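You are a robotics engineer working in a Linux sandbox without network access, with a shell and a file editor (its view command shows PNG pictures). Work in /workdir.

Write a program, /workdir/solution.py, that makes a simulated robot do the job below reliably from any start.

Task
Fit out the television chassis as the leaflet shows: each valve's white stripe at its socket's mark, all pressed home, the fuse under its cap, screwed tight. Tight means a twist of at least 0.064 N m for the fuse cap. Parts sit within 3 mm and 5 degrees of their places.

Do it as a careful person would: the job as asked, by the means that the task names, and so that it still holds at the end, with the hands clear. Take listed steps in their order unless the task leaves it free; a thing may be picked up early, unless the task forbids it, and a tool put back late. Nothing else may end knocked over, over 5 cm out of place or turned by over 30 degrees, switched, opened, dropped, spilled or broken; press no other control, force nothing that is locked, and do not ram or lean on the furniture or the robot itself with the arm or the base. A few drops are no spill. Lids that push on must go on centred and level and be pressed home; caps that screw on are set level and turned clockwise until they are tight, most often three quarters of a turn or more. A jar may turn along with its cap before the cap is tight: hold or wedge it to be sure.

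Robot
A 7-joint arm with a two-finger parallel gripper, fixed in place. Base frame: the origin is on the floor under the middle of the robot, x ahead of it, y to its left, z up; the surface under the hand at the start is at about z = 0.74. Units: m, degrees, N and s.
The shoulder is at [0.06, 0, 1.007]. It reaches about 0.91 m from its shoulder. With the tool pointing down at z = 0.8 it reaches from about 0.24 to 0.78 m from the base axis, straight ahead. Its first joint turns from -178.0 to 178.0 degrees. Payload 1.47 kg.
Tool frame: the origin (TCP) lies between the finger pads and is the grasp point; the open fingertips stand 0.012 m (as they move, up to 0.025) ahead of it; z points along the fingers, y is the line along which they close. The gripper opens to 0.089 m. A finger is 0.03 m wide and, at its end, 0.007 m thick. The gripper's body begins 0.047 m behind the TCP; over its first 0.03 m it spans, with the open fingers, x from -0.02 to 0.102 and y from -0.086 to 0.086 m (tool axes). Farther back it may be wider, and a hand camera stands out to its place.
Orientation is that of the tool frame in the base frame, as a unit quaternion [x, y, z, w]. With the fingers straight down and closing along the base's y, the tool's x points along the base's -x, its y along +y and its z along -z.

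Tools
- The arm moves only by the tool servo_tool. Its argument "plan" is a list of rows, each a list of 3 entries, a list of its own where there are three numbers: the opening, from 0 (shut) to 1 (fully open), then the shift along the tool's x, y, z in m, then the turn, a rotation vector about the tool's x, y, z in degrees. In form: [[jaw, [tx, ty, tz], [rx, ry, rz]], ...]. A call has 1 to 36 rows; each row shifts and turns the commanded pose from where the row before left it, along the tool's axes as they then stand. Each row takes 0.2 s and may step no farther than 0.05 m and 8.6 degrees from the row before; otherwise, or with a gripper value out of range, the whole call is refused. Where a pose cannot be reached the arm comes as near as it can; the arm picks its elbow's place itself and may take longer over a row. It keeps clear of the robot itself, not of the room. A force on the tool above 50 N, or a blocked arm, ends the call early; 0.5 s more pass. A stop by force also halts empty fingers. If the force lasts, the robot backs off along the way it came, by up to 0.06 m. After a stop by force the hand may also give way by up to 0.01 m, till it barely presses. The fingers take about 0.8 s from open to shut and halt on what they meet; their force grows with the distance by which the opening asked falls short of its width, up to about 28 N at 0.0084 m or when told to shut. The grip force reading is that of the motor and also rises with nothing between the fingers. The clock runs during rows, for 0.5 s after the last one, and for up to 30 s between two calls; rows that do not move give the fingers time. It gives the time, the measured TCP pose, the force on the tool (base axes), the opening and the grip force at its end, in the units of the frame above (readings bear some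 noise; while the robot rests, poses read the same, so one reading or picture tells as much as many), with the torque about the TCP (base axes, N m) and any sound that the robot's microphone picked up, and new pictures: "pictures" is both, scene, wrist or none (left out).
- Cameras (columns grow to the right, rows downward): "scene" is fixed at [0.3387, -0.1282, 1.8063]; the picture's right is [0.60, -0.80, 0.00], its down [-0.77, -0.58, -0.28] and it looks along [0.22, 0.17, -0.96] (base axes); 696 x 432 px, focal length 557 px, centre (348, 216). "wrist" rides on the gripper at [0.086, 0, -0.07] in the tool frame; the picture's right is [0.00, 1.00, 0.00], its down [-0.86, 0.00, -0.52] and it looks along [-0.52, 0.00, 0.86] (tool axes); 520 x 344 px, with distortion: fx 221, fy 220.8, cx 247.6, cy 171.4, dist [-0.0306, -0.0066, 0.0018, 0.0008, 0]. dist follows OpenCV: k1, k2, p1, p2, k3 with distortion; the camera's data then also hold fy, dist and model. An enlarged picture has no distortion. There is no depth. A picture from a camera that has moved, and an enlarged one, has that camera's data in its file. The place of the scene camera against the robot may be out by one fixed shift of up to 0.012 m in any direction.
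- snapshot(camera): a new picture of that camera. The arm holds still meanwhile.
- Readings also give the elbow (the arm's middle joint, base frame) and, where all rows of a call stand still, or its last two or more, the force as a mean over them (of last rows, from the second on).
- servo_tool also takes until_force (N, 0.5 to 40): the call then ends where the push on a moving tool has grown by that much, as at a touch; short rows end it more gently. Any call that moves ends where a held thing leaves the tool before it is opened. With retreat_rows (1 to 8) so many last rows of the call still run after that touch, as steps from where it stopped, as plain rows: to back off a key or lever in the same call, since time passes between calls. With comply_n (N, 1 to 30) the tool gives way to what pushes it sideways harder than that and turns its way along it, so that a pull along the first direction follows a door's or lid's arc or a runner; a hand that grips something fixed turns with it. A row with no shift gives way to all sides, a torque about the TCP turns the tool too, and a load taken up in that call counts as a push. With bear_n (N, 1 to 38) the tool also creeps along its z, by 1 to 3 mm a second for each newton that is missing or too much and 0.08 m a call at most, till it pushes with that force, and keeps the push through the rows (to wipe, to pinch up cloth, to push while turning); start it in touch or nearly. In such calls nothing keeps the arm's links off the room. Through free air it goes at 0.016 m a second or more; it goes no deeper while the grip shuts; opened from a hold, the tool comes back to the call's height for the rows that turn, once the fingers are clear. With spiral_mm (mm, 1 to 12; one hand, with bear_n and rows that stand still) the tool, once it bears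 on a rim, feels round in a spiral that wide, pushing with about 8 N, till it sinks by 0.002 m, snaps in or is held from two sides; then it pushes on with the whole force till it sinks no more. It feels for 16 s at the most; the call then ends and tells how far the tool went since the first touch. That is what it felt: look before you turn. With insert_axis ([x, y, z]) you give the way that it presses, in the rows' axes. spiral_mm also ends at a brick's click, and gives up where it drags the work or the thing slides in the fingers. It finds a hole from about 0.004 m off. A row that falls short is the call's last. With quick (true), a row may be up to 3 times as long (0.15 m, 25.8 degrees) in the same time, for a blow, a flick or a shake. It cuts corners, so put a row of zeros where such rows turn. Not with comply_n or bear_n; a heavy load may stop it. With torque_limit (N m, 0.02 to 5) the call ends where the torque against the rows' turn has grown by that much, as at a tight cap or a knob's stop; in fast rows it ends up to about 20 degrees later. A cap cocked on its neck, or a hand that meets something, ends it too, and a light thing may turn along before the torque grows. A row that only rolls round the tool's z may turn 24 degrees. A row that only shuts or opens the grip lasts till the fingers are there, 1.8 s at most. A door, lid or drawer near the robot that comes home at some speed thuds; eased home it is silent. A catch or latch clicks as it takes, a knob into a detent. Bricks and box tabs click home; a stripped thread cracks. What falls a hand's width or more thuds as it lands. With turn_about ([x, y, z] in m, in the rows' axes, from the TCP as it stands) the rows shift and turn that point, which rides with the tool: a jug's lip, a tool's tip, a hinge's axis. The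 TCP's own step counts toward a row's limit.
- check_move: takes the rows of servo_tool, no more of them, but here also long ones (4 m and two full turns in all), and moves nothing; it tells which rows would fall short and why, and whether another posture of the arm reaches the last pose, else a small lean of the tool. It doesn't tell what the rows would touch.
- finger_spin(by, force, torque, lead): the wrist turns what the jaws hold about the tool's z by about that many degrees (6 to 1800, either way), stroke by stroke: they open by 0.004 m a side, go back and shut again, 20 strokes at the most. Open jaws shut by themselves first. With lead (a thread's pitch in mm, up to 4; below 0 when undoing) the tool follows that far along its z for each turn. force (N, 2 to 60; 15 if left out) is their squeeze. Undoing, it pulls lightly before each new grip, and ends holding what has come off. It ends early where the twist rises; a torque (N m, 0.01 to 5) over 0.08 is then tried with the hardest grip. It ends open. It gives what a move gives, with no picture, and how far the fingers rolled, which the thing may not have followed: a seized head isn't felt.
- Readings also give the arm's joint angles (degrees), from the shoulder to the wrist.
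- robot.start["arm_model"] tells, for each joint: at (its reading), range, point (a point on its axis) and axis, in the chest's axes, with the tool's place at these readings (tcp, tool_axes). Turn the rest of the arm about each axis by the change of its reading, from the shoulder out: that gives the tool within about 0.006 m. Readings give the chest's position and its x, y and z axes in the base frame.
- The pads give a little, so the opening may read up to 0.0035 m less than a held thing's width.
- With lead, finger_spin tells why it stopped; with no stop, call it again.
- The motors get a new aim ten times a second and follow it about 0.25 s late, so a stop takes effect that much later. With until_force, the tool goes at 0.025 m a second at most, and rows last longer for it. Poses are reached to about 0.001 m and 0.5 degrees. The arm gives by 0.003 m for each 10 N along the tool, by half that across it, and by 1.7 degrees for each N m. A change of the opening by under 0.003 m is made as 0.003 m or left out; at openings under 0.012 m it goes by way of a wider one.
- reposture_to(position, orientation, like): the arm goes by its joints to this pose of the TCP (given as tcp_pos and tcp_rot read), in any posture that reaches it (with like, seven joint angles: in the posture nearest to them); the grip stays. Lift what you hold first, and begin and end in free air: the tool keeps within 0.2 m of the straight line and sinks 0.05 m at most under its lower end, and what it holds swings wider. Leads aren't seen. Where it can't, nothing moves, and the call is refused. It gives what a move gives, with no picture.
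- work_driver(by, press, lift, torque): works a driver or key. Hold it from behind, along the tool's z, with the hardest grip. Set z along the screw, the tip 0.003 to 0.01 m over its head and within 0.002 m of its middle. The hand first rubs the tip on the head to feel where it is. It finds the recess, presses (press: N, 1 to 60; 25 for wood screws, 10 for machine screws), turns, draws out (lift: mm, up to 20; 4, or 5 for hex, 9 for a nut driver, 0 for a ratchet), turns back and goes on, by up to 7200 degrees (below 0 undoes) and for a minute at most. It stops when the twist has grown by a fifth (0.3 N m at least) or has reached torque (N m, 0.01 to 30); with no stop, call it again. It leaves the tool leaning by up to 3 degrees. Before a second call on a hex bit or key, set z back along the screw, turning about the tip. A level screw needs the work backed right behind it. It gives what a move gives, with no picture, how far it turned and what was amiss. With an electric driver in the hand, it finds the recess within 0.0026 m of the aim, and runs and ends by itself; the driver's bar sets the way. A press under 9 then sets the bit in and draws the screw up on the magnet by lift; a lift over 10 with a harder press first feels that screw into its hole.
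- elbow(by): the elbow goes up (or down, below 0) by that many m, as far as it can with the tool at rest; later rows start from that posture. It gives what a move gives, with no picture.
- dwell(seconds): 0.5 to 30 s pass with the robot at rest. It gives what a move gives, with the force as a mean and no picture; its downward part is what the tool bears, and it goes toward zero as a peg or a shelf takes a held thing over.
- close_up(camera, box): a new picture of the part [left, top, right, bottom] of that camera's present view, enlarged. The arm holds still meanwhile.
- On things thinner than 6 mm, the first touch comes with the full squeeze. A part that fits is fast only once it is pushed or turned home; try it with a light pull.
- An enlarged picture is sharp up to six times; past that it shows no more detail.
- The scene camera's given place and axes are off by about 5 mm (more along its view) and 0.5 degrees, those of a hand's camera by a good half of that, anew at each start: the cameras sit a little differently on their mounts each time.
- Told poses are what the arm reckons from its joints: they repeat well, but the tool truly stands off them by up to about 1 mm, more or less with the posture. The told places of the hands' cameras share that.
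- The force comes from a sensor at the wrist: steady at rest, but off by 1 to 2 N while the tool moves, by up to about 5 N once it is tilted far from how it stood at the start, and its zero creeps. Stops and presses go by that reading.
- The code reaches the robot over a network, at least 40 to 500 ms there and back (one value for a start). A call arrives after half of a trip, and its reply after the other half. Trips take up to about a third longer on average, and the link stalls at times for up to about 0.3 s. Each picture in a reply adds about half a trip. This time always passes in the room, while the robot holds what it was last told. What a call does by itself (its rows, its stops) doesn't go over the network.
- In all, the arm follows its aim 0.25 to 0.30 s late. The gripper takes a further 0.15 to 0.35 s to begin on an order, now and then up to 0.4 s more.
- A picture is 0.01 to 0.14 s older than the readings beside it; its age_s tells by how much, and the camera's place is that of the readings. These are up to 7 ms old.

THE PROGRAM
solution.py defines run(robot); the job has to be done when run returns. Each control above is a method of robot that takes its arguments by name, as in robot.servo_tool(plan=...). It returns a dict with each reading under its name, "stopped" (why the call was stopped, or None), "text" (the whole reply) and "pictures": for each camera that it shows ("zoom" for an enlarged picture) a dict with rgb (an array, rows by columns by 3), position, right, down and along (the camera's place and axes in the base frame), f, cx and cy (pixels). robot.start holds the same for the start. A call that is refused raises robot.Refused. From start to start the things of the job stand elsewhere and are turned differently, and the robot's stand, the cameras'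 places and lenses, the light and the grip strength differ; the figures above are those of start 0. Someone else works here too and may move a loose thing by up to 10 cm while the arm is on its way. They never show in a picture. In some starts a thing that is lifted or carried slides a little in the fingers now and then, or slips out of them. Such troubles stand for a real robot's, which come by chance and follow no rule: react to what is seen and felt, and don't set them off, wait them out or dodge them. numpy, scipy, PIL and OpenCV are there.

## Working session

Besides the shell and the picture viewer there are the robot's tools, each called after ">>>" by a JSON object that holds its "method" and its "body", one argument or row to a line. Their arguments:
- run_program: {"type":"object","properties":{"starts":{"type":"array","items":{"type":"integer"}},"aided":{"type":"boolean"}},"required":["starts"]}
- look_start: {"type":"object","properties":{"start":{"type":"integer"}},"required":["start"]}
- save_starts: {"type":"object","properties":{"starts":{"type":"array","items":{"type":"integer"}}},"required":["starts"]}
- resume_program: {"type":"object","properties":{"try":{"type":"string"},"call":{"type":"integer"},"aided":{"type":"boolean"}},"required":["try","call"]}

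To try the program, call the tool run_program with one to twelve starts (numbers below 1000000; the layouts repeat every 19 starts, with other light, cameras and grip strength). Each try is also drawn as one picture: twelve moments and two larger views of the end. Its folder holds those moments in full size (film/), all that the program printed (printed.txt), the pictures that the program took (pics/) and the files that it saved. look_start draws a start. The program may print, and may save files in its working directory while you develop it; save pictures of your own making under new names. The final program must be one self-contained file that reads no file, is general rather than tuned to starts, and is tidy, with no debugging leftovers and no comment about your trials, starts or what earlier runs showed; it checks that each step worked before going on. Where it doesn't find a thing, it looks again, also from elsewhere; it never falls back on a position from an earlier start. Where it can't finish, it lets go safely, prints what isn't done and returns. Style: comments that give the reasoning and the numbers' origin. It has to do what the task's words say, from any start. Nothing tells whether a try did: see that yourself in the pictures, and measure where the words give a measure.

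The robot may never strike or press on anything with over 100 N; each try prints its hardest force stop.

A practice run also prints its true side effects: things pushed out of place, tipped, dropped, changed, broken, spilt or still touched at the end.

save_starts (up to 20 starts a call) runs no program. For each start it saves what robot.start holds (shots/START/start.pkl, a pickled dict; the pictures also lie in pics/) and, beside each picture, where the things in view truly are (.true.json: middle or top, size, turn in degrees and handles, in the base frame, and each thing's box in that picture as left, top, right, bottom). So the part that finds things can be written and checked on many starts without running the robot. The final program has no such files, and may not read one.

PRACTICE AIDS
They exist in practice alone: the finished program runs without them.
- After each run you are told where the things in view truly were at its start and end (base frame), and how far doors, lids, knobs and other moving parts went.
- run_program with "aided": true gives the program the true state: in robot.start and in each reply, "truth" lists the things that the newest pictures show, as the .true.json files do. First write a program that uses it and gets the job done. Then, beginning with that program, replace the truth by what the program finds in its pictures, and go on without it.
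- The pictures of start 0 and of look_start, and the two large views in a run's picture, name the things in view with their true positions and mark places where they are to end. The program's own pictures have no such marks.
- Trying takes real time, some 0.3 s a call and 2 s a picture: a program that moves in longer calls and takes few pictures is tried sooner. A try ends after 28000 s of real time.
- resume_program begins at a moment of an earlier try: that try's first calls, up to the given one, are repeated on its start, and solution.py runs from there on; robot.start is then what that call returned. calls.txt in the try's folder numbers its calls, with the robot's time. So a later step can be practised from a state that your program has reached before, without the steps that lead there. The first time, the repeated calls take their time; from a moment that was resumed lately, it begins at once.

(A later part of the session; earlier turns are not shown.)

```bash
cd /workdir && cat src/40_bench.py
```

```text
# ---------------------------------------------------------------------------------------------
# The model of the bench, and how its things are found in pictures
# ---------------------------------------------------------------------------------------------

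SIZE_CLASSES = (FAT, TALL, SHORT, CAN), (SELECTOR, KNOB, FUSE_CAP), (TOP_CAP,), (FUSE,)


def rest_turns(kind):
    """Orientations that a loose part may have: on either end, lying, or propped up."""
    turns = [np.eye(3), turn(Y, 180)]
    for tilt, step in ((90, 15), (28, 45), (62, 45)):
        turns += [turn(Z, a) @ turn(Y, tilt) for a in range(0, 360, step)]
    if kind is SELECTOR:  # the only part that is not round
        turns += [turn(Z, a) for a in range(20, 180, 20)]
        turns += [turn(Z, a) @ turn(Y, 180) for a in range(20, 180, 20)]
        turns += [turn(Z, a) @ turn(X, 90) for a in range(0, 360, 20)]
    return np.array(turns)


def lowest(kind, R):
    """How far the part reaches below its middle in the orientations R."""
    solids = kind.shape.solids
    up = R[..., 2, None, :]
    lean = np.hypot(up[..., 0], up[..., 1])
    across = np.where(solids.round, solids.half[:, 0] * lean,
                      dot(np.abs(up[..., :2]), solids.half[:, :2]))
    along = dot(up, kind.middle - solids.poses[:, :3, 3]) + np.abs(up[..., 2]) * solids.half[:, 2]
    return (across + along).max(-1)


def overlap(a, b):
    """Whether two parts claim the same room: the core of one lies inside the other."""
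    def inside(one, other):
        core = np.linspace(one.kind.bottom + 4 * MM, one.kind.top - 4 * MM, 9)[:, None] * Z
        return other.solids.distances(apply(one.T, core)).min() < -1.5 * MM
    return norm(a.middle - b.middle) < a.kind.size + b.kind.size and (inside(a, b) or inside(b, a))


class Guesses:
    """Poses that a part of one kind might have, scored by colour alone."""

    def __init__(self, kind, poses, views):
        scores = colour_match(kind.shape, poses, views)
        self.kind, self.poses, self.scores = kind, poses[scores > 0.3], scores[scores > 0.3]
        self.middles = apply(self.poses, kind.middle)[:, 0]

    def promise(self):
        return max(self.scores.max(initial=0) - 0.3, 0) * self.kind.size

    def score_near(self, place, views):
        near = (norm(self.middles - place) < 0.1) & (self.scores > 0)
        self.scores[near] = colour_match(self.kind.shape, self.poses[near], views)

    def take(self, place, count):
        """The best few guesses near a place that are unlike each other; they are struck off."""
        for _ in range(count):
            scores = self.scores * (norm(self.middles - place) < 0.025)
            if scores.max(initial=0) <= 0.3:
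                return
            best = self.poses[scores.argmax()]
            alike = norm(self.middles - self.middles[scores.argmax()]) < 0.3 * self.kind.size + 2 * MM
            self.scores[alike & (np.abs(self.poses[:, :3, 2] @ best[:3, 2]) > 0.85)] = 0
            yield part_at(self.kind, best)


class Bench:
    """Where everything is believed to be."""

    def __init__(self):
        self.optics = Optics()
        self.chassis = self.table = self.mat = self.rack = self.block = self.leaflet = None
        self.parts = []
        self.bare = np.zeros((0, 3))

    @property
    def fixtures(self):
        things = self.table, self.mat, self.rack, self.block, self.chassis, self.leaflet
        return [thing for thing in things if thing]

    def solids(self, *without):
        return solids_of(body for body in self.fixtures + self.parts if body not in without)

    def clutter(self, *without):
        """Outlines of the things whose colours could be taken for a part's."""
        return [*self.chassis.solids.outlines()[1:], apply(self.leaflet.T, LEAFLET_CORNERS),
                *solids_of(part for part in self.parts if part not in without).outlines()]

    def seat_pose(self, kind, number):
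        return self.chassis.T @ shift(np.array(SEATS[kind][number]) * MM)

    def move_chassis(self, T):
        """Give the chassis a new pose; what is seated on it goes along."""
        for part in self.parts:
            if part.seat is not None:
                part.T = T @ inverse(self.chassis.T) @ part.T
        self.chassis.T = T

    def spot_chassis(self, view, heights):
        """The chassis's pose from one picture, or None. Every red spot is tried as the red
        socket at every turn; colours count against the grey between the sockets."""
        hues = view.hues()
        paint = CHASSIS.paint[CHASSIS.paint[:, 5] > 0.9]
        colours = paint[:, 7].astype(int)
        plain = colours == COLOUR_NAMES.index("chassis")
        rows = [[row[0] for row in COLOURS].index(COLOUR_NAMES[number]) for number in colours]
        mean, spread = self.optics.colours[rows].transpose(1, 0, 2)
        red = cv2.blur(hues[..., 0] + hues[..., 1], (3, 3))
        rows, columns = np.nonzero(red > max(np.median(red) + 0.4, red.max() - 0.6))
        pixels = 2 * np.c_[columns, rows][::len(rows) // 150 + 1] + 0.5
        socket = np.array(SEATS[FAT][0]) * MM
        turns = turn(Z, np.arange(0, 360, 2.0))[:, None]
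        best, best_score = None, 0.45
        for height in heights if len(pixels) else ():
            poses = (pose(turns, view.on_plane(pixels, height + socket[2])) @ shift(-socket))
            poses = poses.reshape(-1, 4, 4)
            seen = hues[view.cells(apply(poses, paint[:, :3]))]
            off = (seen - seen[:, plain].mean(1, keepdims=True) - mean) / spread
            scores = (1 / (1 + dot(off, off) / 12)) @ (paint[:, 6] / paint[:, 6].sum())
            if scores.max() > best_score:
                best, best_score = poses[scores.argmax()], scores.max()
        return best

    def calibrate(self, views):
        """Fit the chassis and the camera's mount together, then take the grey's hue.
        Returns the mean support of the chassis's edges."""
        nothing = solids_of([])
        fit(self.chassis, views, nothing, (8, 6, 6), LEVEL)
        fit(self.chassis, views, nothing, (6, 5) + COARSE + 2 * FINE, LEVEL, with_mount=True)
        plain = CHASSIS.paint[CHASSIS.paint[:, 7] == COLOUR_NAMES.index("chassis"), :3]
        self.optics.grey += median_hue(views, apply(self.chassis.T, plain))
        self.optics.grounds["chassis"] = [self.chassis]
        top = self.chassis.T[2, 3] - CHASSIS_HEIGHT - MAT_HEIGHT
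        self.table = Body(TABLE, shift([0.6, 0, top]))
        return edge_support(self.chassis, views, nothing).mean()

    def area(self, step, centre=None, radius=None):
        """A grid of table points: round a place, or all that lie near enough to the chassis."""
        if centre is None:
            centre, half = self.chassis.middle, np.array([0.36, 0.62])
        else:
            half = np.array([radius, radius])
        xy = centre[:2] + grid(*(np.arange(-h, h, step) for h in half))
        return np.c_[xy, np.full(len(xy), self.table.T[2, 3])]

    def find_outline(self, image, points, half):
        """The pose of the rectangle with the highest values of a map just inside its outline
        and the lowest just outside; x points away from the robot. None if there is none."""
        image = image.reshape(len(np.unique(points[:, 0])), -1).astype(np.float32)
        step = norm(points[1] - points[0])
        reach = int(norm(half) / step) + 4
        offsets = grid(*[np.arange(-reach, reach + 1) * step] * 2)
        best, best_score = None, 0.25
        for yaw in azimuth(self.chassis.T[:3, 0]) + np.arange(-45, 45, 1.5):
            outside = (np.abs(offsets @ turn(Z, yaw)[:2, :2]) - half).max(1)
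            kernel = -np.sign(outside) * (np.abs(outside) < 0.01)
            kernel = (kernel / (kernel > 0).sum()).reshape(2 * reach + 1, -1)
            scores = cv2.filter2D(image, -1, kernel, borderType=cv2.BORDER_REPLICATE)
            if scores.max() > best_score:
                best, best_score = pose(turn(Z, yaw), points[scores.argmax()]), scores.max()
        return best

    def find_fixture(self, shape, views):
        """The mat, rack, block or leaflet, or None."""
        half, slope = shape.solids.half[0, :2], np.eye(4)
        if shape is LEAFLET:  # sought by its lowest strip: what hides the table behind the mat
            points = self.area(4 * MM) + 4 * MM * Z
            image = 1 - mosaic(views, points, ["table"], unseen=1)
            image[apply(inverse(self.mat.T), points)[:, 0] < MAT.solids.half[0, 0] + 0.01] = 0
            half, slope = np.array([0.02, half[1]]), pose(turn(Y, -LEAFLET_SLOPE), -0.02 * X)
        elif shape is MAT:
            points = self.area(4 * MM) + MAT_HEIGHT * Z
            image = mosaic(views, points, ["mat", "wood"])
        else:
            points = self.area(4 * MM) + (MAT_HEIGHT + WOOD_HEIGHT) * Z
            image = mosaic(views, points, ["wood"])
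            if shape is BLOCK:
                image[self.rack.solids.distances(points)[0] < 0.02] = 0
        T = self.find_outline(image, points, half)
        if T is None:
            return None
        # Things that lie against its ends can mislead the map, so its edges decide lengthwise.
        slides = np.arange(-0.12, 0.121, 0.006) if shape is LEAFLET else [0]
        body = max((Body(shape, T @ slope @ shift(slide * Y)) for slide in slides),
                   key=lambda body: (edge_support(body, views, self.solids(), 4) - 0.3).sum())
        fit(body, views, self.solids(), (8, 6) + COARSE, FLAT)
        return body if edge_support(body, views, self.solids(), 1.5).mean() > 0.35 else None

    def find_fixtures(self, views):
        """Fill in the fixtures that are still missing; True if all are then known."""
        if not self.mat:  # most of the area is bare table, so the median hue is the table's
            self.optics.colours[0, 0, :2] = median_hue(views, self.area(0.02))
        self.mat = self.mat or self.find_fixture(MAT, views)
        self.rack = self.rack or self.find_fixture(RACK, views)
        self.block = self.block or self.rack and self.find_fixture(BLOCK, views)
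        self.leaflet = self.leaflet or self.mat and self.find_fixture(LEAFLET, views)
        if len(self.fixtures) < 6:
            return False
        self.optics.grounds.update(mat=[self.mat], wood=[self.rack, self.block])
        for view in views:
            view.shares = None
        return True

    def find_bare_ground(self, views):
        """Places round which, for 4 cm, the views show nothing but level table or mat."""
        places = self.area(0.03)
        places = places[places[:, 0] > self.chassis.middle[0] - 0.25]  # not by the table's edge
        patches = (places[:, None] + grid(*[np.linspace(-0.04, 0.04, 5)] * 2, [0])).reshape(-1, 3)
        patches[:, 2] = self.mat.solids.top(patches, patches[:, 2])
        bare = mosaic(views, patches, ["table", "mat"]).reshape(len(places), -1).min(1) > 0.4
        heights = patches[:, 2].reshape(len(places), -1)
        places[:, 2] = heights[:, 0]
        self.bare = places[bare & (np.ptp(heights, axis=1) < MM)]

    def guesses(self, kind, views, centre, radius):
        """Poses in which a part could rest, at all places that show one of its colours."""
        places = self.area(np.clip(kind.width / 6, 2 * MM, 5 * MM), centre, radius)
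        places = places[sum(view.shows(places + 0.02 * Z, 15) for view in views) >= 2]
        ground = self.mat.solids.top(places, places[:, 2])
        raised = solids_of([self.rack, self.block, self.chassis]).only([0, 1, 2]).top(places, ground)
        places = np.r_[np.c_[places[:, :2], ground], np.c_[places[:, :2], raised][raised > ground]]
        turns = rest_turns(kind)
        drops = np.round(lowest(kind, turns) / (4 * MM)) * 4 * MM
        colours = {COLOUR_NAMES[int(number)] for number in kind.shape.paint[:, 7]}
        poses = [shift(apply(self.block.T, FUSE_HOLES * MM))[:2 * (kind is FUSE)]]
        for drop in np.unique(drops):
            middles = places + drop * Z
            middles = middles[mosaic(views, middles, colours) > 0.5]
            if len(middles):
                middles = middles[self.solids().distances(middles).min(0) > 2.5 * MM]
                some = turns[drops == drop, None]
                middles = middles + (lowest(kind, some) - drop)[..., None] * Z
                poses.append((pose(some, middles) @ shift(-kind.middle)).reshape(-1, 4, 4))
        poses = np.concatenate(poses)
        if kind in VALVES:  # upright in the rack, a valve has its spigot down a hole
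            poses = poses[(poses[:, 2, 2] < 0.99) | (poses[:, 2, 3] < self.rack.T[2, 3] + 5 * MM)]
        return poses

    def rate(self, part, views, others):
        """How well a part explains the pictures, from 0 to 1: edges and colours both count.
        Pictures in which it has no edge to show say nothing."""
        edges = edge_support(part, views, others)
        return np.sqrt(edges.sum() / (len(edges) + 10)
                       * colour_match(part.shape, part.T[None], views)[0])

    def settle_ends(self, part, views, others, spreads, free=None):
        """Fit a part both ways round; return the better fit and by how much it is better."""
        both = [fit(one, views, others, spreads, free) for one in (part.flipped(), part)]
        if part.kind in VALVES or part.kind is SELECTOR:  # their ends differ in colour
            votes = [100 * self.rate(one, views, others) for one in both]
        else:  # only the rings of bores and holes tell
            votes = [(edge_support(one, views, others) - 0.5).sum() for one in both]
        return both[int(votes[1] >= votes[0])], abs(votes[1] - votes[0])

    def refine(self, part, views):
        """A guess, fitted to the sharpest pictures of it and rated."""
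        near = sorted((view for view in views if view.shows(part.middle, 15)),
                      key=lambda view: norm(view.eye - part.middle) / view.f)[:6]
        others = self.solids().near(part.middle[None], 0.25)
        if len(near) < 2:
            part.rating = 0
            return part
        free = LEVEL if abs(part.axis[2]) > 0.9999 else None  # what stands, stays upright
        fit(part, near, others, (4, 3, 2, 1.5) if part.kind.size > 0.02 else (2, 2, 1.5, 1), free)
        if self.rate(part, near, others) > 0.3:
            part, _ = self.settle_ends(part, near, others, COARSE[4:], free)
        part.rating = self.rate(part, near, others) * self.rests(part)
        return part

    def rests(self, part):
        """Whether a pose is possible: touching something, and neither in the table nor in
        another part. The limits allow for a rough fit."""
        gap = part.middle[2] - lowest(part.kind, part.T[:3, :3]) - self.table.T[2, 3]
        raised = solids_of([self.mat, self.rack, self.block, self.chassis])
        floor = raised.top(part.middle + grid(*[(-0.01, 0.01)] * 2, [0]), self.table.T[2, 3])
        return (-4 * MM < gap < floor.max() - self.table.T[2, 3] + 0.012
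                and not any(overlap(part, other) for other in self.parts))

    def missing(self, kind):
        return kind.count - sum(part.kind is kind for part in self.parts)

    def find_parts(self, views, centre=None, radius=None, hint=None):
        """Search the views for missing parts, everywhere or round a place. Returns leads: the
        fits that were not good enough, best first, which may be worth a closer look.

        Large kinds come first and what is found no longer counts, so that a piece of a large
        part is not taken for a small one. At each place, kinds of like size compete, and so
        does the hint, a part as it was last seen.
        """
        def merit(part):
            return (part.rating - 0.35) * part.kind.size ** 0.5

        leads = []
        for kinds in SIZE_CLASSES:
            for view in views:
                view.ignore(self.clutter())
            pools = [Guesses(kind, self.guesses(kind, views, centre, radius), views)
                     for kind in kinds if self.missing(kind)]
            hints = [hint] if hint and hint.kind in kinds else []
            patience = 12 if centre is None else 2
            while pools and patience:
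                lead = max(pools, key=Guesses.promise)
                if not hints and not lead.promise():
                    break
                place = hint.middle if hints else lead.middles[lead.scores.argmax()]
                tried, hints = hints + [part for pool in pools for part in pool.take(place, 3)], []
                part = max((self.refine(part, views) for part in tried), key=merit)
                if part.rating < (0.55 if part.kind is FUSE else 0.45):
                    leads.append(part)
                    patience -= 1
                    continue
                self.parts.append(part)
                for view in views:
                    view.ignore(self.clutter())
                pools = [pool for pool in pools if self.missing(pool.kind)]
                for pool in pools:
                    pool.score_near(part.middle, views)
        return sorted((part for part in leads if part.rating > 0.2), key=merit, reverse=True)

    def polish(self, part, views):
        """Fit a part finely. What leans by under 8 degrees stands flat on something."""
        others = self.solids(part).near(part.middle[None], 0.25)
        fit(part, views, others, FINE)
        up = np.sign(part.axis[2]) * Z
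        if angle(part.axis, up) < 8:
            part.T = nudge(part.T, 0, rotation_vector(swing(part.axis, up)), part.middle)
            fit(part, views, others, FINE[3:], LEVEL if part.kind is SELECTOR else UPRIGHT)

    def recognise(self, part, views):
        """Replace a part by what close views show at its place. Returns the part of its kind
        that is there, or None. Loose neighbours that the views show are refitted too."""
        if part in self.parts:
            self.parts.remove(part)
        place, known = part.middle, list(self.parts)
        self.find_parts(views, place, part.kind.size + 0.01, part)
        for other in self.parts:
            if other.seat is None and sum(view.shows(other.middle, 30) for view in views) > 1:
                self.polish(other, views)
        found = [other for other in self.parts if other not in known and other.kind is part.kind]
        return min(found, key=lambda other: norm(other.middle - place), default=None)
```

```bash
cd /workdir && cat src/50_space.py
```

```text
# ---------------------------------------------------------------------------------------------
# The robot's shape and reach, and the free room round it
# ---------------------------------------------------------------------------------------------

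FULL_OPENING = 88.9 * MM


def knuckle_angle(opening):
    """Each finger rides on a 55 mm link, which points straight ahead at an opening of 18 mm."""
    return np.arccos((opening / MM / 2 - 9) / 55)


def fingertip(opening):
    """How far the fingertips stand ahead of the TCP: 12 mm when open, 25 mm at the most."""
    return (55 * np.sin(knuckle_angle(opening)) - 30) * MM


class Hand:
    """Solids that enclose the gripper at all openings from narrow to wide, and points on them.

    Each point has a grade, the least margin that it must keep (see Room): the fingers may come
    closest to things, then their links, then the body, camera and wrist.
    """

    def __init__(self, narrow, wide):
        inner, outer, tip = narrow / MM / 2, wide / MM / 2, fingertip(narrow) / MM
        elbow = 35 + 54.5 * np.cos(knuckle_angle(wide) - np.radians(30))  # 86 mm when open
        fingers, links = Shape(), Shape()
        for side in (1, -1):
            fingers.solid((-16, side * inner, tip - 10), (16, side * (outer + 8), tip))
            fingers.solid((-16, side * inner, tip - 38), (16, side * (outer + 11.5), tip - 10))
            links.solid((-16, side * inner, tip - 53), (16, side * (outer + 20), tip - 38))
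            links.solid((-16, side * inner, -47), (16, side * (outer + 34), tip - 53))
        links.solid((-18, -elbow, -100), (18, elbow, min(tip - 62, -47)))
        body = (Shape().solid((-22, -53, -77), (22, 53, -47)).solid((-38, -53, -150), (38, 53, -77))
                .solid((72, -16, -100), (106, 16, -62)).solid((38, -12, -140), (80, 12, -85))
                .rod(58, -180, -150).rod(46, -290, -180))
        self.fingers = Solids.join([fingers.solids, links.solids])
        self.bulk = Solids.join([links.solids, body.solids])
        skins = fingers.solids.skin(7 * MM), links.solids.skin(14 * MM), body.solids.skin(28 * MM)
        self.points = np.concatenate(skins)
        self.grades = np.repeat([0, 1, 2], [len(skin) for skin in skins])

    def holding(self, shape, T):
        """Add a shape that is held at the pose T in the tool's frame."""
        skin = apply(T, shape.solids.skin(8 * MM))
        self.points, self.grades = np.r_[self.points, skin], np.r_[self.grades, [0] * len(skin)]
        return self


class Room:
    """Free room as maps of heights, one for each margin. Nothing on the bench overhangs, so
    whatever is clear here can also be lifted straight up."""
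    CORNER, CELLS = np.array([-0.1, -0.9]), (1300, 1800)  # cells of 1 mm
    ASIDE, ABOVE = (2, 4, 8, 16, 64), (1, 2, 6, 14, 60)  # margins in mm; the last is the arm's
    TIGHT, SNUG, ROOMY, AIRY, ARM = range(5)

    def __init__(self, outlines, floor, limits):
        """outlines: sets of points, each blocking all under its hull; limits: the same for the
        part of the floor that is free at all."""
        def paint(outline, height):
            corners = ((outline[:, :2] - self.CORNER) / MM - 0.5)[:, ::-1] * 16
            cv2.fillConvexPoly(heights, cv2.convexHull(corners.astype(np.int32)),
                               height / MM * 10, shift=4)

        heights = np.full(self.CELLS, 30000, np.int16)  # in tenths of a mm
        paint(limits, floor)
        for outline in sorted(outlines, key=lambda outline: outline[:, 2].max()):
            paint(outline, outline[:, 2].max())
        octagon = np.ones((5, 5), np.uint8)
        octagon[::4, ::4] = 0
        maps = []
        for aside, above in zip(np.diff((0, *self.ASIDE)), self.ABOVE):
            heights = cv2.dilate(heights, octagon, iterations=int(aside) // 2)
            maps.append(heights + 10 * above)
        self.maps = np.array(maps)

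    def above(self, points, grades):
        """How far points lie above all that is within their margins."""
        cells = ((points[..., :2] - self.CORNER) / MM).astype(np.int32)
        rows, columns = (np.clip(cells[..., k], 0, self.CELLS[k] - 1) for k in (0, 1))
        return points[..., 2] - self.maps[grades, rows, columns] * (MM / 10)

    def clear(self, hand, poses, level, strides=(61, 11, 1)):
        """Which poses of the hand keep at least the margin of that level. A sample of its
        points weeds out most of the others quickly."""
        clear = np.ones(len(poses), bool)
        grades = np.maximum(hand.grades, level)
        for stride in strides:
            left = np.flatnonzero(clear)
            for some in np.array_split(left, len(left) // (500 * stride) + 1):
                points = apply(poses[some], hand.points[::stride])
                clear[some] = self.above(points, grades[::stride]).min(1) > 0
        return clear

    def level(self, hand, poses):
        """The highest level at which each pose is clear, or -1."""
        levels = np.full(len(poses), -1)
        for level in range(self.ARM):
            left = np.flatnonzero(levels == level - 1)
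            levels[left] += self.clear(hand, poses[left], level)
        return levels


class Kinematics:
    """The arm as robot.start describes it. The third joint is kept at zero, so that upper arm
    and forearm lie in one upright plane and the elbow stays high."""

    def __init__(self, start, tool):
        model = start["arm_model"]
        chest = pose(np.transpose(start["chest axes"]), start["chest position"])
        self.start_joints, self.start_tool = np.array(model["at"]), tool
        self.points = apply(chest, np.array(model["point"]))
        self.axes = unit(model["axis"] @ chest[:3, :3].T)
        self.low, self.high = np.array(model["range"]).T + [[6], [-6]]  # room for fine moves
        self.shoulder, elbow, wrist = self.points[[1, 3, 5]]
        self.upper, self.lower = norm(elbow - self.shoulder), norm(wrist - elbow)
        self.upper_skew = np.radians(angle(elbow - self.shoulder, self.axes[2]))
        self.lower_skew = np.radians(angle(wrist - elbow, self.axes[4]))
        offset = apply(inverse(tool), wrist)[0]
        self.back, self.aside = -offset[2], norm(offset[:2])  # the wrist lies off the tool's axis

    def forward(self, joints):
        """Tool poses of postures (n, 7), and points along the core of forearm and wrist."""
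        T, points, axes = np.eye(4), [], []
        for point, axis, change in zip(self.points, self.axes, (joints - self.start_joints).T):
            R = turn(axis, change)
            T = T @ pose(R, point - R @ point)
            points.append(apply(T, point)[:, 0])
            axes.append(T[:, :3, :3] @ axis)
        core = [points[5] - back * axes[4] + side * axes[5]
                for back, side in ((0, -0.04), (0, 0.04), (0.1, -0.03), (0.1, 0.03), (0.2, 0))]
        return T @ self.start_tool, np.stack(core, 1)

    def plausible(self, poses):
        """A quick test that rules out most poses that are too far or too near."""
        reach = poses[:, :3, 3] - self.back * poses[:, :3, 2] - self.shoulder
        return (norm(reach) < self.upper + self.lower + self.aside) & (norm(reach[:, :2]) > 0.17)

    def arm_for(self, poses, phases):
        """Joints 1, 2 and 4, the forearm's axis and the sixth joint's axis, if the wrist lies
        off the tool's axis at these phases (which are readings of the last joint)."""
        x, y, z = (poses[..., :3, k] for k in range(3))
        out = np.cos(phases)[..., None] * x - np.sin(phases)[..., None] * y
        reach = poses[..., :3, 3] - self.back * z - self.aside * out - self.shoulder
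        span = norm(reach)
        bend = np.arccos(np.clip((span ** 2 - self.upper ** 2 - self.lower ** 2)
                                 / (2 * self.upper * self.lower), -1, 1))
        first = np.arctan2(reach[..., 1], reach[..., 0])
        second = (np.arccos(reach[..., 2] / span) - self.upper_skew
                  - np.arctan2(self.lower * np.sin(bend), self.upper + self.lower * np.cos(bend)))
        fourth = bend + self.upper_skew + self.lower_skew
        pitch = second + fourth
        forearm = np.stack([np.sin(pitch) * np.cos(first), np.sin(pitch) * np.sin(first),
                            np.cos(pitch)], -1)
        return first, second, fourth, forearm, cross(out, z)

    def solve(self, poses):
        """All postures that reach the poses: for each, the number of its pose and the joints.
        They lie at the phases where the sixth joint's axis is square to the forearm."""
        phases = np.linspace(-np.pi, np.pi, 25)
        skew = dot(*self.arm_for(poses[:, None], phases)[3:])
        numbers, k = np.nonzero(skew[:, :-1] * skew[:, 1:] < 0)
        share = skew[numbers, k] / (skew[numbers, k] - skew[numbers, k + 1])
        last = phases[k] + share * (phases[1] - phases[0])
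        first, second, fourth, forearm, hinge = self.arm_for(poses[numbers], last)
        left, z = heading(np.degrees(first) + 90), poses[numbers, :3, 2]
        fifth = np.arctan2(dot(cross(left, hinge), forearm), dot(left, hinge))
        sixth = np.arctan2(dot(cross(forearm, z), hinge), dot(forearm, z))
        joints = np.degrees(np.c_[first, second, 0 * first, fourth, fifth, sixth, last])
        good = ((joints > self.low) & (joints < self.high)).all(1)
        good &= joints[:, 3] > np.degrees(self.upper_skew + self.lower_skew) + 12  # not stretched
        return numbers[good], joints[good]

    def postures(self, poses, room, like=None):
        """The best posture for each pose that keeps the arm clear, and its cost (inf if there
        is none). Postures cost where the wrist is twisted or nearly straight, where the arm is
        nearly stretched, and by their distance from the posture like."""
        numbers, joints = self.solve(poses)
        best, costs = np.zeros((len(poses), 7)), np.full(len(poses), np.inf)
        if len(joints):
            cost = ((joints[:, 4] / 120) ** 2 + 0.2 * (joints[:, 6] / 150) ** 4
                    + np.maximum(1 - np.abs(joints[:, 5]) / 25, 0) * 0.5
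                    + np.maximum(50 - joints[:, 3], 0) / 20)
            if like is not None:
                cost += np.abs(joints - (like if like.ndim == 1 else like[numbers])).max(1) / 100
            cost[room.above(self.forward(joints)[1], Room.ARM).min(1) < 0] = np.inf
            order = np.argsort(-cost)  # of several values for one place, the last one stays
            best[numbers[order]], costs[numbers[order]] = joints[order], cost[order]
        return best, costs
```

```bash
cd /workdir && cat src/60_plan.py
```

```text
# ---------------------------------------------------------------------------------------------
# Planning: how to hold a part, where to put it, and from where to look
# ---------------------------------------------------------------------------------------------

PLAY = 8 * MM  # the least by which the fingers open wider than a part
LEVEL_COSTS = np.array([0.9, 0.35, 0.1, 0, np.inf])  # tight to airy; level -1 is the last


@functools.cache
def grips(kind):
    """Tool poses in a part's frame whose pads close on its axis, with their costs and the angle
    between tool and axis. A grip costs by how little of the part lies well inside the pads."""
    step, pitch_step = (2.5 * MM, 7.5) if kind.size < 0.025 else (5 * MM, 15)
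    tip = fingertip(kind.width)
    pitch, x, z = grid(np.arange(-180, 180, pitch_step), np.arange(-0.02, 0.021, step),
                       np.arange(kind.span[0] - 0.02, kind.span[1] + 0.02, step)).T
    poses = pose(turn(Y, pitch + 180), np.c_[x, 0 * x, z]) @ shift(-tip * Z)
    lines = (-4 * MM, 0, 4 * MM) if kind is SELECTOR else (0,)  # where the pads touch it
    line = grid(lines, [0], np.arange(*kind.span, MM))
    across, _, along = np.moveaxis(apply(inverse(poses), line), -1, 0)
    depth = np.minimum(16 * MM - np.abs(across), np.minimum(tip - along, along - tip + 0.032))
    holds = np.clip((depth / MM - 1.5) / 5, 0, 1) / len(lines)
    held = holds.sum(1) + 1e-9
    lever = np.abs(holds @ line[:, 2] / held - kind.middle[2])
    off_centre = np.abs(dot(holds, across)) / held
    across, _, along = np.moveaxis(apply(inverse(poses), kind.shape.solids.skin(0.01)), -1, 0)
    fits = (along > np.where(np.abs(across) < 0.02, tip - 0.048, -0.042)).all(1)  # links, palm
    keep = fits & (held > 3)
    costs = 6 / np.minimum(held, 24) + 12 * lever + 20 * off_centre
    return poses[keep], costs[keep], np.abs(pitch[keep])


def spins(kind, R=np.eye(3)):
    """Turns about a part's axis that leave its shape alike; the first makes its y level."""
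    if kind is SELECTOR:
        return pose(turn(Z, np.array([0.0, 180])), np.zeros(3))
    first = azimuth(R[2]) if abs(R[2, 2]) < 0.999 else 0
    return pose(turn(Z, first + np.arange(0, 360, 15)), np.zeros(3))


def slant_cost(poses):
    """The tool should point down and close level; it may not point up or roll beyond 35 degrees."""
    tilt, roll = angle(poses[..., :3, 2], -Z), np.abs(angle(poses[..., :3, 1], Z) - 90)
    return np.where((tilt < 93) & (roll < 35), (tilt / 85) ** 2 + (roll / 28) ** 2, np.inf)


def way_in(poses):
    """The steepest direction in the plane of the pads: open fingers pass a part along it."""
    return unit(Z - poses[..., 2, 1, None] * poses[..., :3, 1])


class Aim:
    """Poses that a part might be put in, each with its price, on the body ground. seat is the
    number of its seat if that is its home; pitches limit the angle between tool and axis."""

    def __init__(self, ground, targets, prices, pitches=(0, 180), seat=None):
        self.ground, self.pitches, self.seat = ground, pitches, seat
        self.targets = np.reshape(targets, (-1, 4, 4))
        self.prices = prices + np.zeros(len(self.targets))


class Move:
    """A part taken with a grip (the tool's pose in its frame) to one of an aim's targets."""

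    def __init__(self, part, aim):
        self.part, self.aim, self.cost = part, aim, np.inf
        self.keyed = aim.seat is not None and part.kind in VALVES  # else it may arrive spun
        self.grip = self.target = self.pick_joints = self.place_joints = None


def cheapest(moves):
    return min(moves, key=lambda move: move.cost)


class Planner:
    def __init__(self, bench, kinematics):
        self.bench, self.kinematics = bench, kinematics

    def room(self, *without):
        """The room round all bodies but these. It ends behind the leaflet and 0.34 m beside
        the mat, where the walls are. Until the bench is known, it is taken as full."""
        bench, shoulder = self.bench, self.kinematics.shoulder
        stand = Shape().rod(120, -300, 70).solids.placed(shift(shoulder))
        outlines = [*stand.outlines()]
        if bench.leaflet and bench.mat and bench.parts:
            outlines += [*bench.solids(bench.table, bench.leaflet, *without).outlines()]
            corners = apply(bench.leaflet.T, LEAFLET_CORNERS)
            outlines += [*np.linspace(corners[[0, 1, 4, 5]], corners[[2, 3, 2, 3]], 60)]
            floor, back, middle = bench.table.T[2, 3], corners[:, 0].max() + 0.02, bench.mat.middle
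        elif bench.chassis:
            middle = bench.chassis.middle
            floor, back = middle[2] + 0.1, middle[0] + 0.27
        else:
            floor, back, middle = 0.92, 0.85, np.zeros(3)
        return Room(outlines, floor, grid((-0.1, back), middle[1] + np.array([-0.7, 0.7]), [0]))

    def posture_costs(self, poses, room, like=None):
        """Postures and their costs for poses from which the arm can also rise by 5 cm."""
        joints, costs = self.kinematics.postures(poses, room, like)
        good = np.isfinite(costs)
        raised, extra = self.kinematics.postures(shift(0.05 * Z) @ poses[good], room, joints[good])
        swing_ = np.abs(raised - joints[good]).max(1)
        costs[good] += np.where(np.isfinite(extra) & (swing_ < 40), (swing_ / 40) ** 2, np.inf)
        return joints, costs

    def margin_costs(self, poses, room, hand):
        """What the nearness of things costs at these poses and on the way in."""
        levels = room.level(hand, poses)
        for back in (0.015, 0.04):
            rolled = (levels >= 0) & (np.abs(poses[:, 2, 1]) > 0.05)
            before = shift(back * way_in(poses[rolled])) @ poses[rolled]
            levels[rolled] = np.minimum(levels[rolled], room.level(hand, before))
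        return LEVEL_COSTS[levels]

    def rate(self, poses, costs, room, hand, limit, first_only=False, like=None):
        """Add to the costs of tool poses those of posture and margins; inf where the sum is
        not under the limit. With first_only, just the cheapest is sure to be worked out."""
        shape = costs.shape
        poses, costs = poses.reshape(-1, 4, 4), costs.ravel()
        left = np.flatnonzero((costs < limit) & self.kinematics.plausible(poses))
        left = left[room.clear(hand, poses[left], Room.TIGHT, strides=(61, 11))]
        joints, totals = np.zeros((len(poses), 7)), np.full(len(poses), np.inf)
        joints[left], extra = self.posture_costs(poses[left], room, like)
        costs = costs[left] + extra
        for some in np.array_split(np.argsort(costs), len(costs) // 150 + 1):
            some = some[costs[some] < (min(limit, totals.min()) if first_only else limit)]
            if not len(some):
                break
            totals[left[some]] = costs[some] + self.margin_costs(poses[left[some]], room, hand)
        return joints.reshape(shape + (7,)), totals.reshape(shape)

    def best_move(self, part, aim, room, limit=np.inf, grip=None):
        """The cheapest move under the limit for this aim; its cost is inf if there is none.
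        With grip, the part is in the hand already."""
        move, kind = Move(part, aim), part.kind
        if not len(aim.targets):
            return move
        table, costs, pitch = grips(kind)
        allowed = (aim.pitches[0] <= pitch) & (pitch <= aim.pitches[1])
        table, costs = table[allowed], costs[allowed] + aim.prices.min()
        turned = spins(kind, part.T[:3, :3])[:, None] @ table
        slants = slant_cost(part.T @ turned)
        if grip is not None:
            table, turned, slants = grip[None], grip[None, None], np.zeros((1, 1))
            costs = aim.prices.min(keepdims=True)
        arriving = turned if move.keyed else spins(kind)[:, None] @ table
        bounds = costs + slants.min(0) + slant_cost(aim.targets[0] @ arriving).min(0)
        order = np.argsort(bounds)[:np.isfinite(bounds).sum()]
        hand = Hand(kind.width, kind.width + PLAY)
        for some in np.array_split(order, len(order) // 60 + 1):
            limit = min(limit, move.cost)
            if not len(some) or bounds[some[0]] >= limit:
                break
            pick_joints, picks = np.zeros((1, 1, 7)), costs[some] + slants[:, some]
            if grip is None:
                pick_joints, picks = self.rate(part.T @ turned[:, some], picks, room, hand, limit)
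            good = np.isfinite(picks.min(0))
            if not good.any():
                continue
            some, pick_joints, picks = some[good], pick_joints[:, good], picks[:, good]
            places = aim.targets[:, None, None] @ arriving[:, some]
            so_far = (picks if move.keyed else picks.min(0)) + slant_cost(places)
            so_far += (aim.prices - aim.prices.min())[:, None, None]
            place_joints, totals = self.rate(places, so_far, room, hand, limit, first_only=True)
            if totals.min() < limit:
                k, s, j = np.unravel_index(totals.argmin(), totals.shape)
                spin = s if move.keyed else picks[:, j].argmin()
                move.cost, move.grip = totals.min(), turned[spin, some[j]]
                move.target = places[k, s, j] @ inverse(move.grip)
                move.pick_joints, move.place_joints = pick_joints[spin, j], place_joints[k, s, j]
        return move

    def open_spots(self, part, count):
        """The best few free places on the bare table or mat, and their prices: they should be
        well away from other things and at an easy reach of about 0.42 m."""
        bench = self.bench
        places = bench.bare[norm(bench.bare - part.middle) > 0.04]
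        gaps = bench.solids(bench.table, bench.mat, part).distances(places + 0.015 * Z).min(0)
        prices = (12 * np.maximum(0.11 - gaps, 0) + 4 * np.abs(self.reach(places) - 0.42)
                  + 0.5 * norm(places - part.middle))
        best = np.argsort(prices)[:count]
        best = best[gaps[best] > part.kind.size + 0.01]
        return places[best], prices[best]

    def raised_spots(self, part, ground, spots):
        """Those of a fixture's spots (in its frame, mm) that are free and within the reach of a
        tool that points straight down, and their prices."""
        places = apply(ground.T, np.array(spots) * MM)
        gaps = solids_of(self.bench.parts).distances(places + 0.015 * Z).min(0)
        good = (gaps > part.kind.width / 2 + 0.006) & (self.reach(places) < 0.7)
        return places[good], self.reach(places[good]) + 8 * np.maximum(0.06 - gaps[good], 0)

    def reach(self, places):
        return norm((places - self.kinematics.shoulder)[..., :2])

    def flat_spots(self, part):
        """For each body that a part may be set down on: the body, its spots and their prices.
        On a ledge, a small part can be held with the tool lower down than on the table."""
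        bench = self.bench
        ledges = (bench.rack, RACK_LEDGES), (bench.chassis, CHASSIS_LEDGES)
        return [(bench.table, *self.open_spots(part, 8))] + [
            (ground, *self.raised_spots(part, ground, spots))
            for ground, spots in ledges if part.kind.size < 0.025]

    def home_aims(self, part, seat):
        """Home, best in a grip from straight above; only small parts may be held far aslant."""
        home, steepest = self.bench.seat_pose(part.kind, seat), 16 if part.kind.size > 0.025 else 93
        return [Aim(self.bench.chassis, home, 0, (0, 1), seat),
                Aim(self.bench.chassis, home, 1, (2, steepest), seat)]

    def standing_aims(self, part):
        """Upright, from where a grip from above can take it home. Valves stand in the rack."""
        spots = self.flat_spots(part) if part.kind in (CAN, TOP_CAP, FUSE_CAP, KNOB) else []
        if part.kind in VALVES:
            spots = [(self.bench.rack, *self.raised_spots(part, self.bench.rack, RACK_HOLES))]
        price = 4 if part.axis[2] > 0.999 else 1  # what stands already gains little
        return [Aim(ground, shift(places), prices + price, (0, 93))
                for ground, places, prices in spots if len(places)]

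    def lying_aims(self, part):
        turns = turn(Z, np.arange(0, 360, 30.0))[:, None] @ turn(Y, 90)
        lift = lowest(part.kind, turns[0, 0]) * Z
        return [Aim(ground, pose(turns, places[:4] + lift) @ shift(-part.kind.middle),
                    np.tile(prices[:4], len(turns)))
                for ground, places, prices in self.flat_spots(part) if len(places)]

    def detour(self, part, rest, goal, room, limit):
        """The first of two moves, which lays the part down so that the second can reach the goal;
        it bears the cost of both. The second is planned backward. Mostly one of the two is the
        hard one, so each in turn chooses where the part is to lie."""
        there = part_at(part.kind, goal.targets[goal.prices.argmin()])
        price, moves = goal.prices.min() + 0.5, []
        onward = self.best_move(there, Aim(None, rest.targets, rest.prices + price, goal.pitches),
                                room, limit - 1)
        if onward.cost < np.inf:
            moves += [self.best_move(part, Aim(rest.ground, onward.target, onward.cost), room, limit)]
        first = self.best_move(part, rest, room, limit - 2)
        if first.cost < np.inf:
            first.cost = self.best_move(there, Aim(None, first.target, first.cost + price,
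                                                   goal.pitches), room, limit).cost
        return cheapest(moves + [first])

    def next_move(self, part, seat=None, without=()):
        """The best next move for a part on its way to that seat, or, with no seat, to a place
        where it is handy. A valve goes home only from standing, with its stripe measured."""
        room, kind = self.room(part, *without), part.kind
        standing = self.standing_aims(part)
        ready = seat is not None and (kind not in VALVES or part.axis[2] > 0.999)
        best = Move(part, Aim(None, [], 0))
        for aim in (self.home_aims(part, seat) if ready else []) + standing:
            best = cheapest([best, self.best_move(part, aim, room, best.cost)])
        if best.cost > 4.5:
            goals = standing[:1] if kind.size > 0.025 else self.home_aims(part, seat or 0)[1:]
            for rest, goal in itertools.product(self.lying_aims(part), goals):
                best = cheapest([best, self.detour(part, rest, goal, room, best.cost)])
        return best
```

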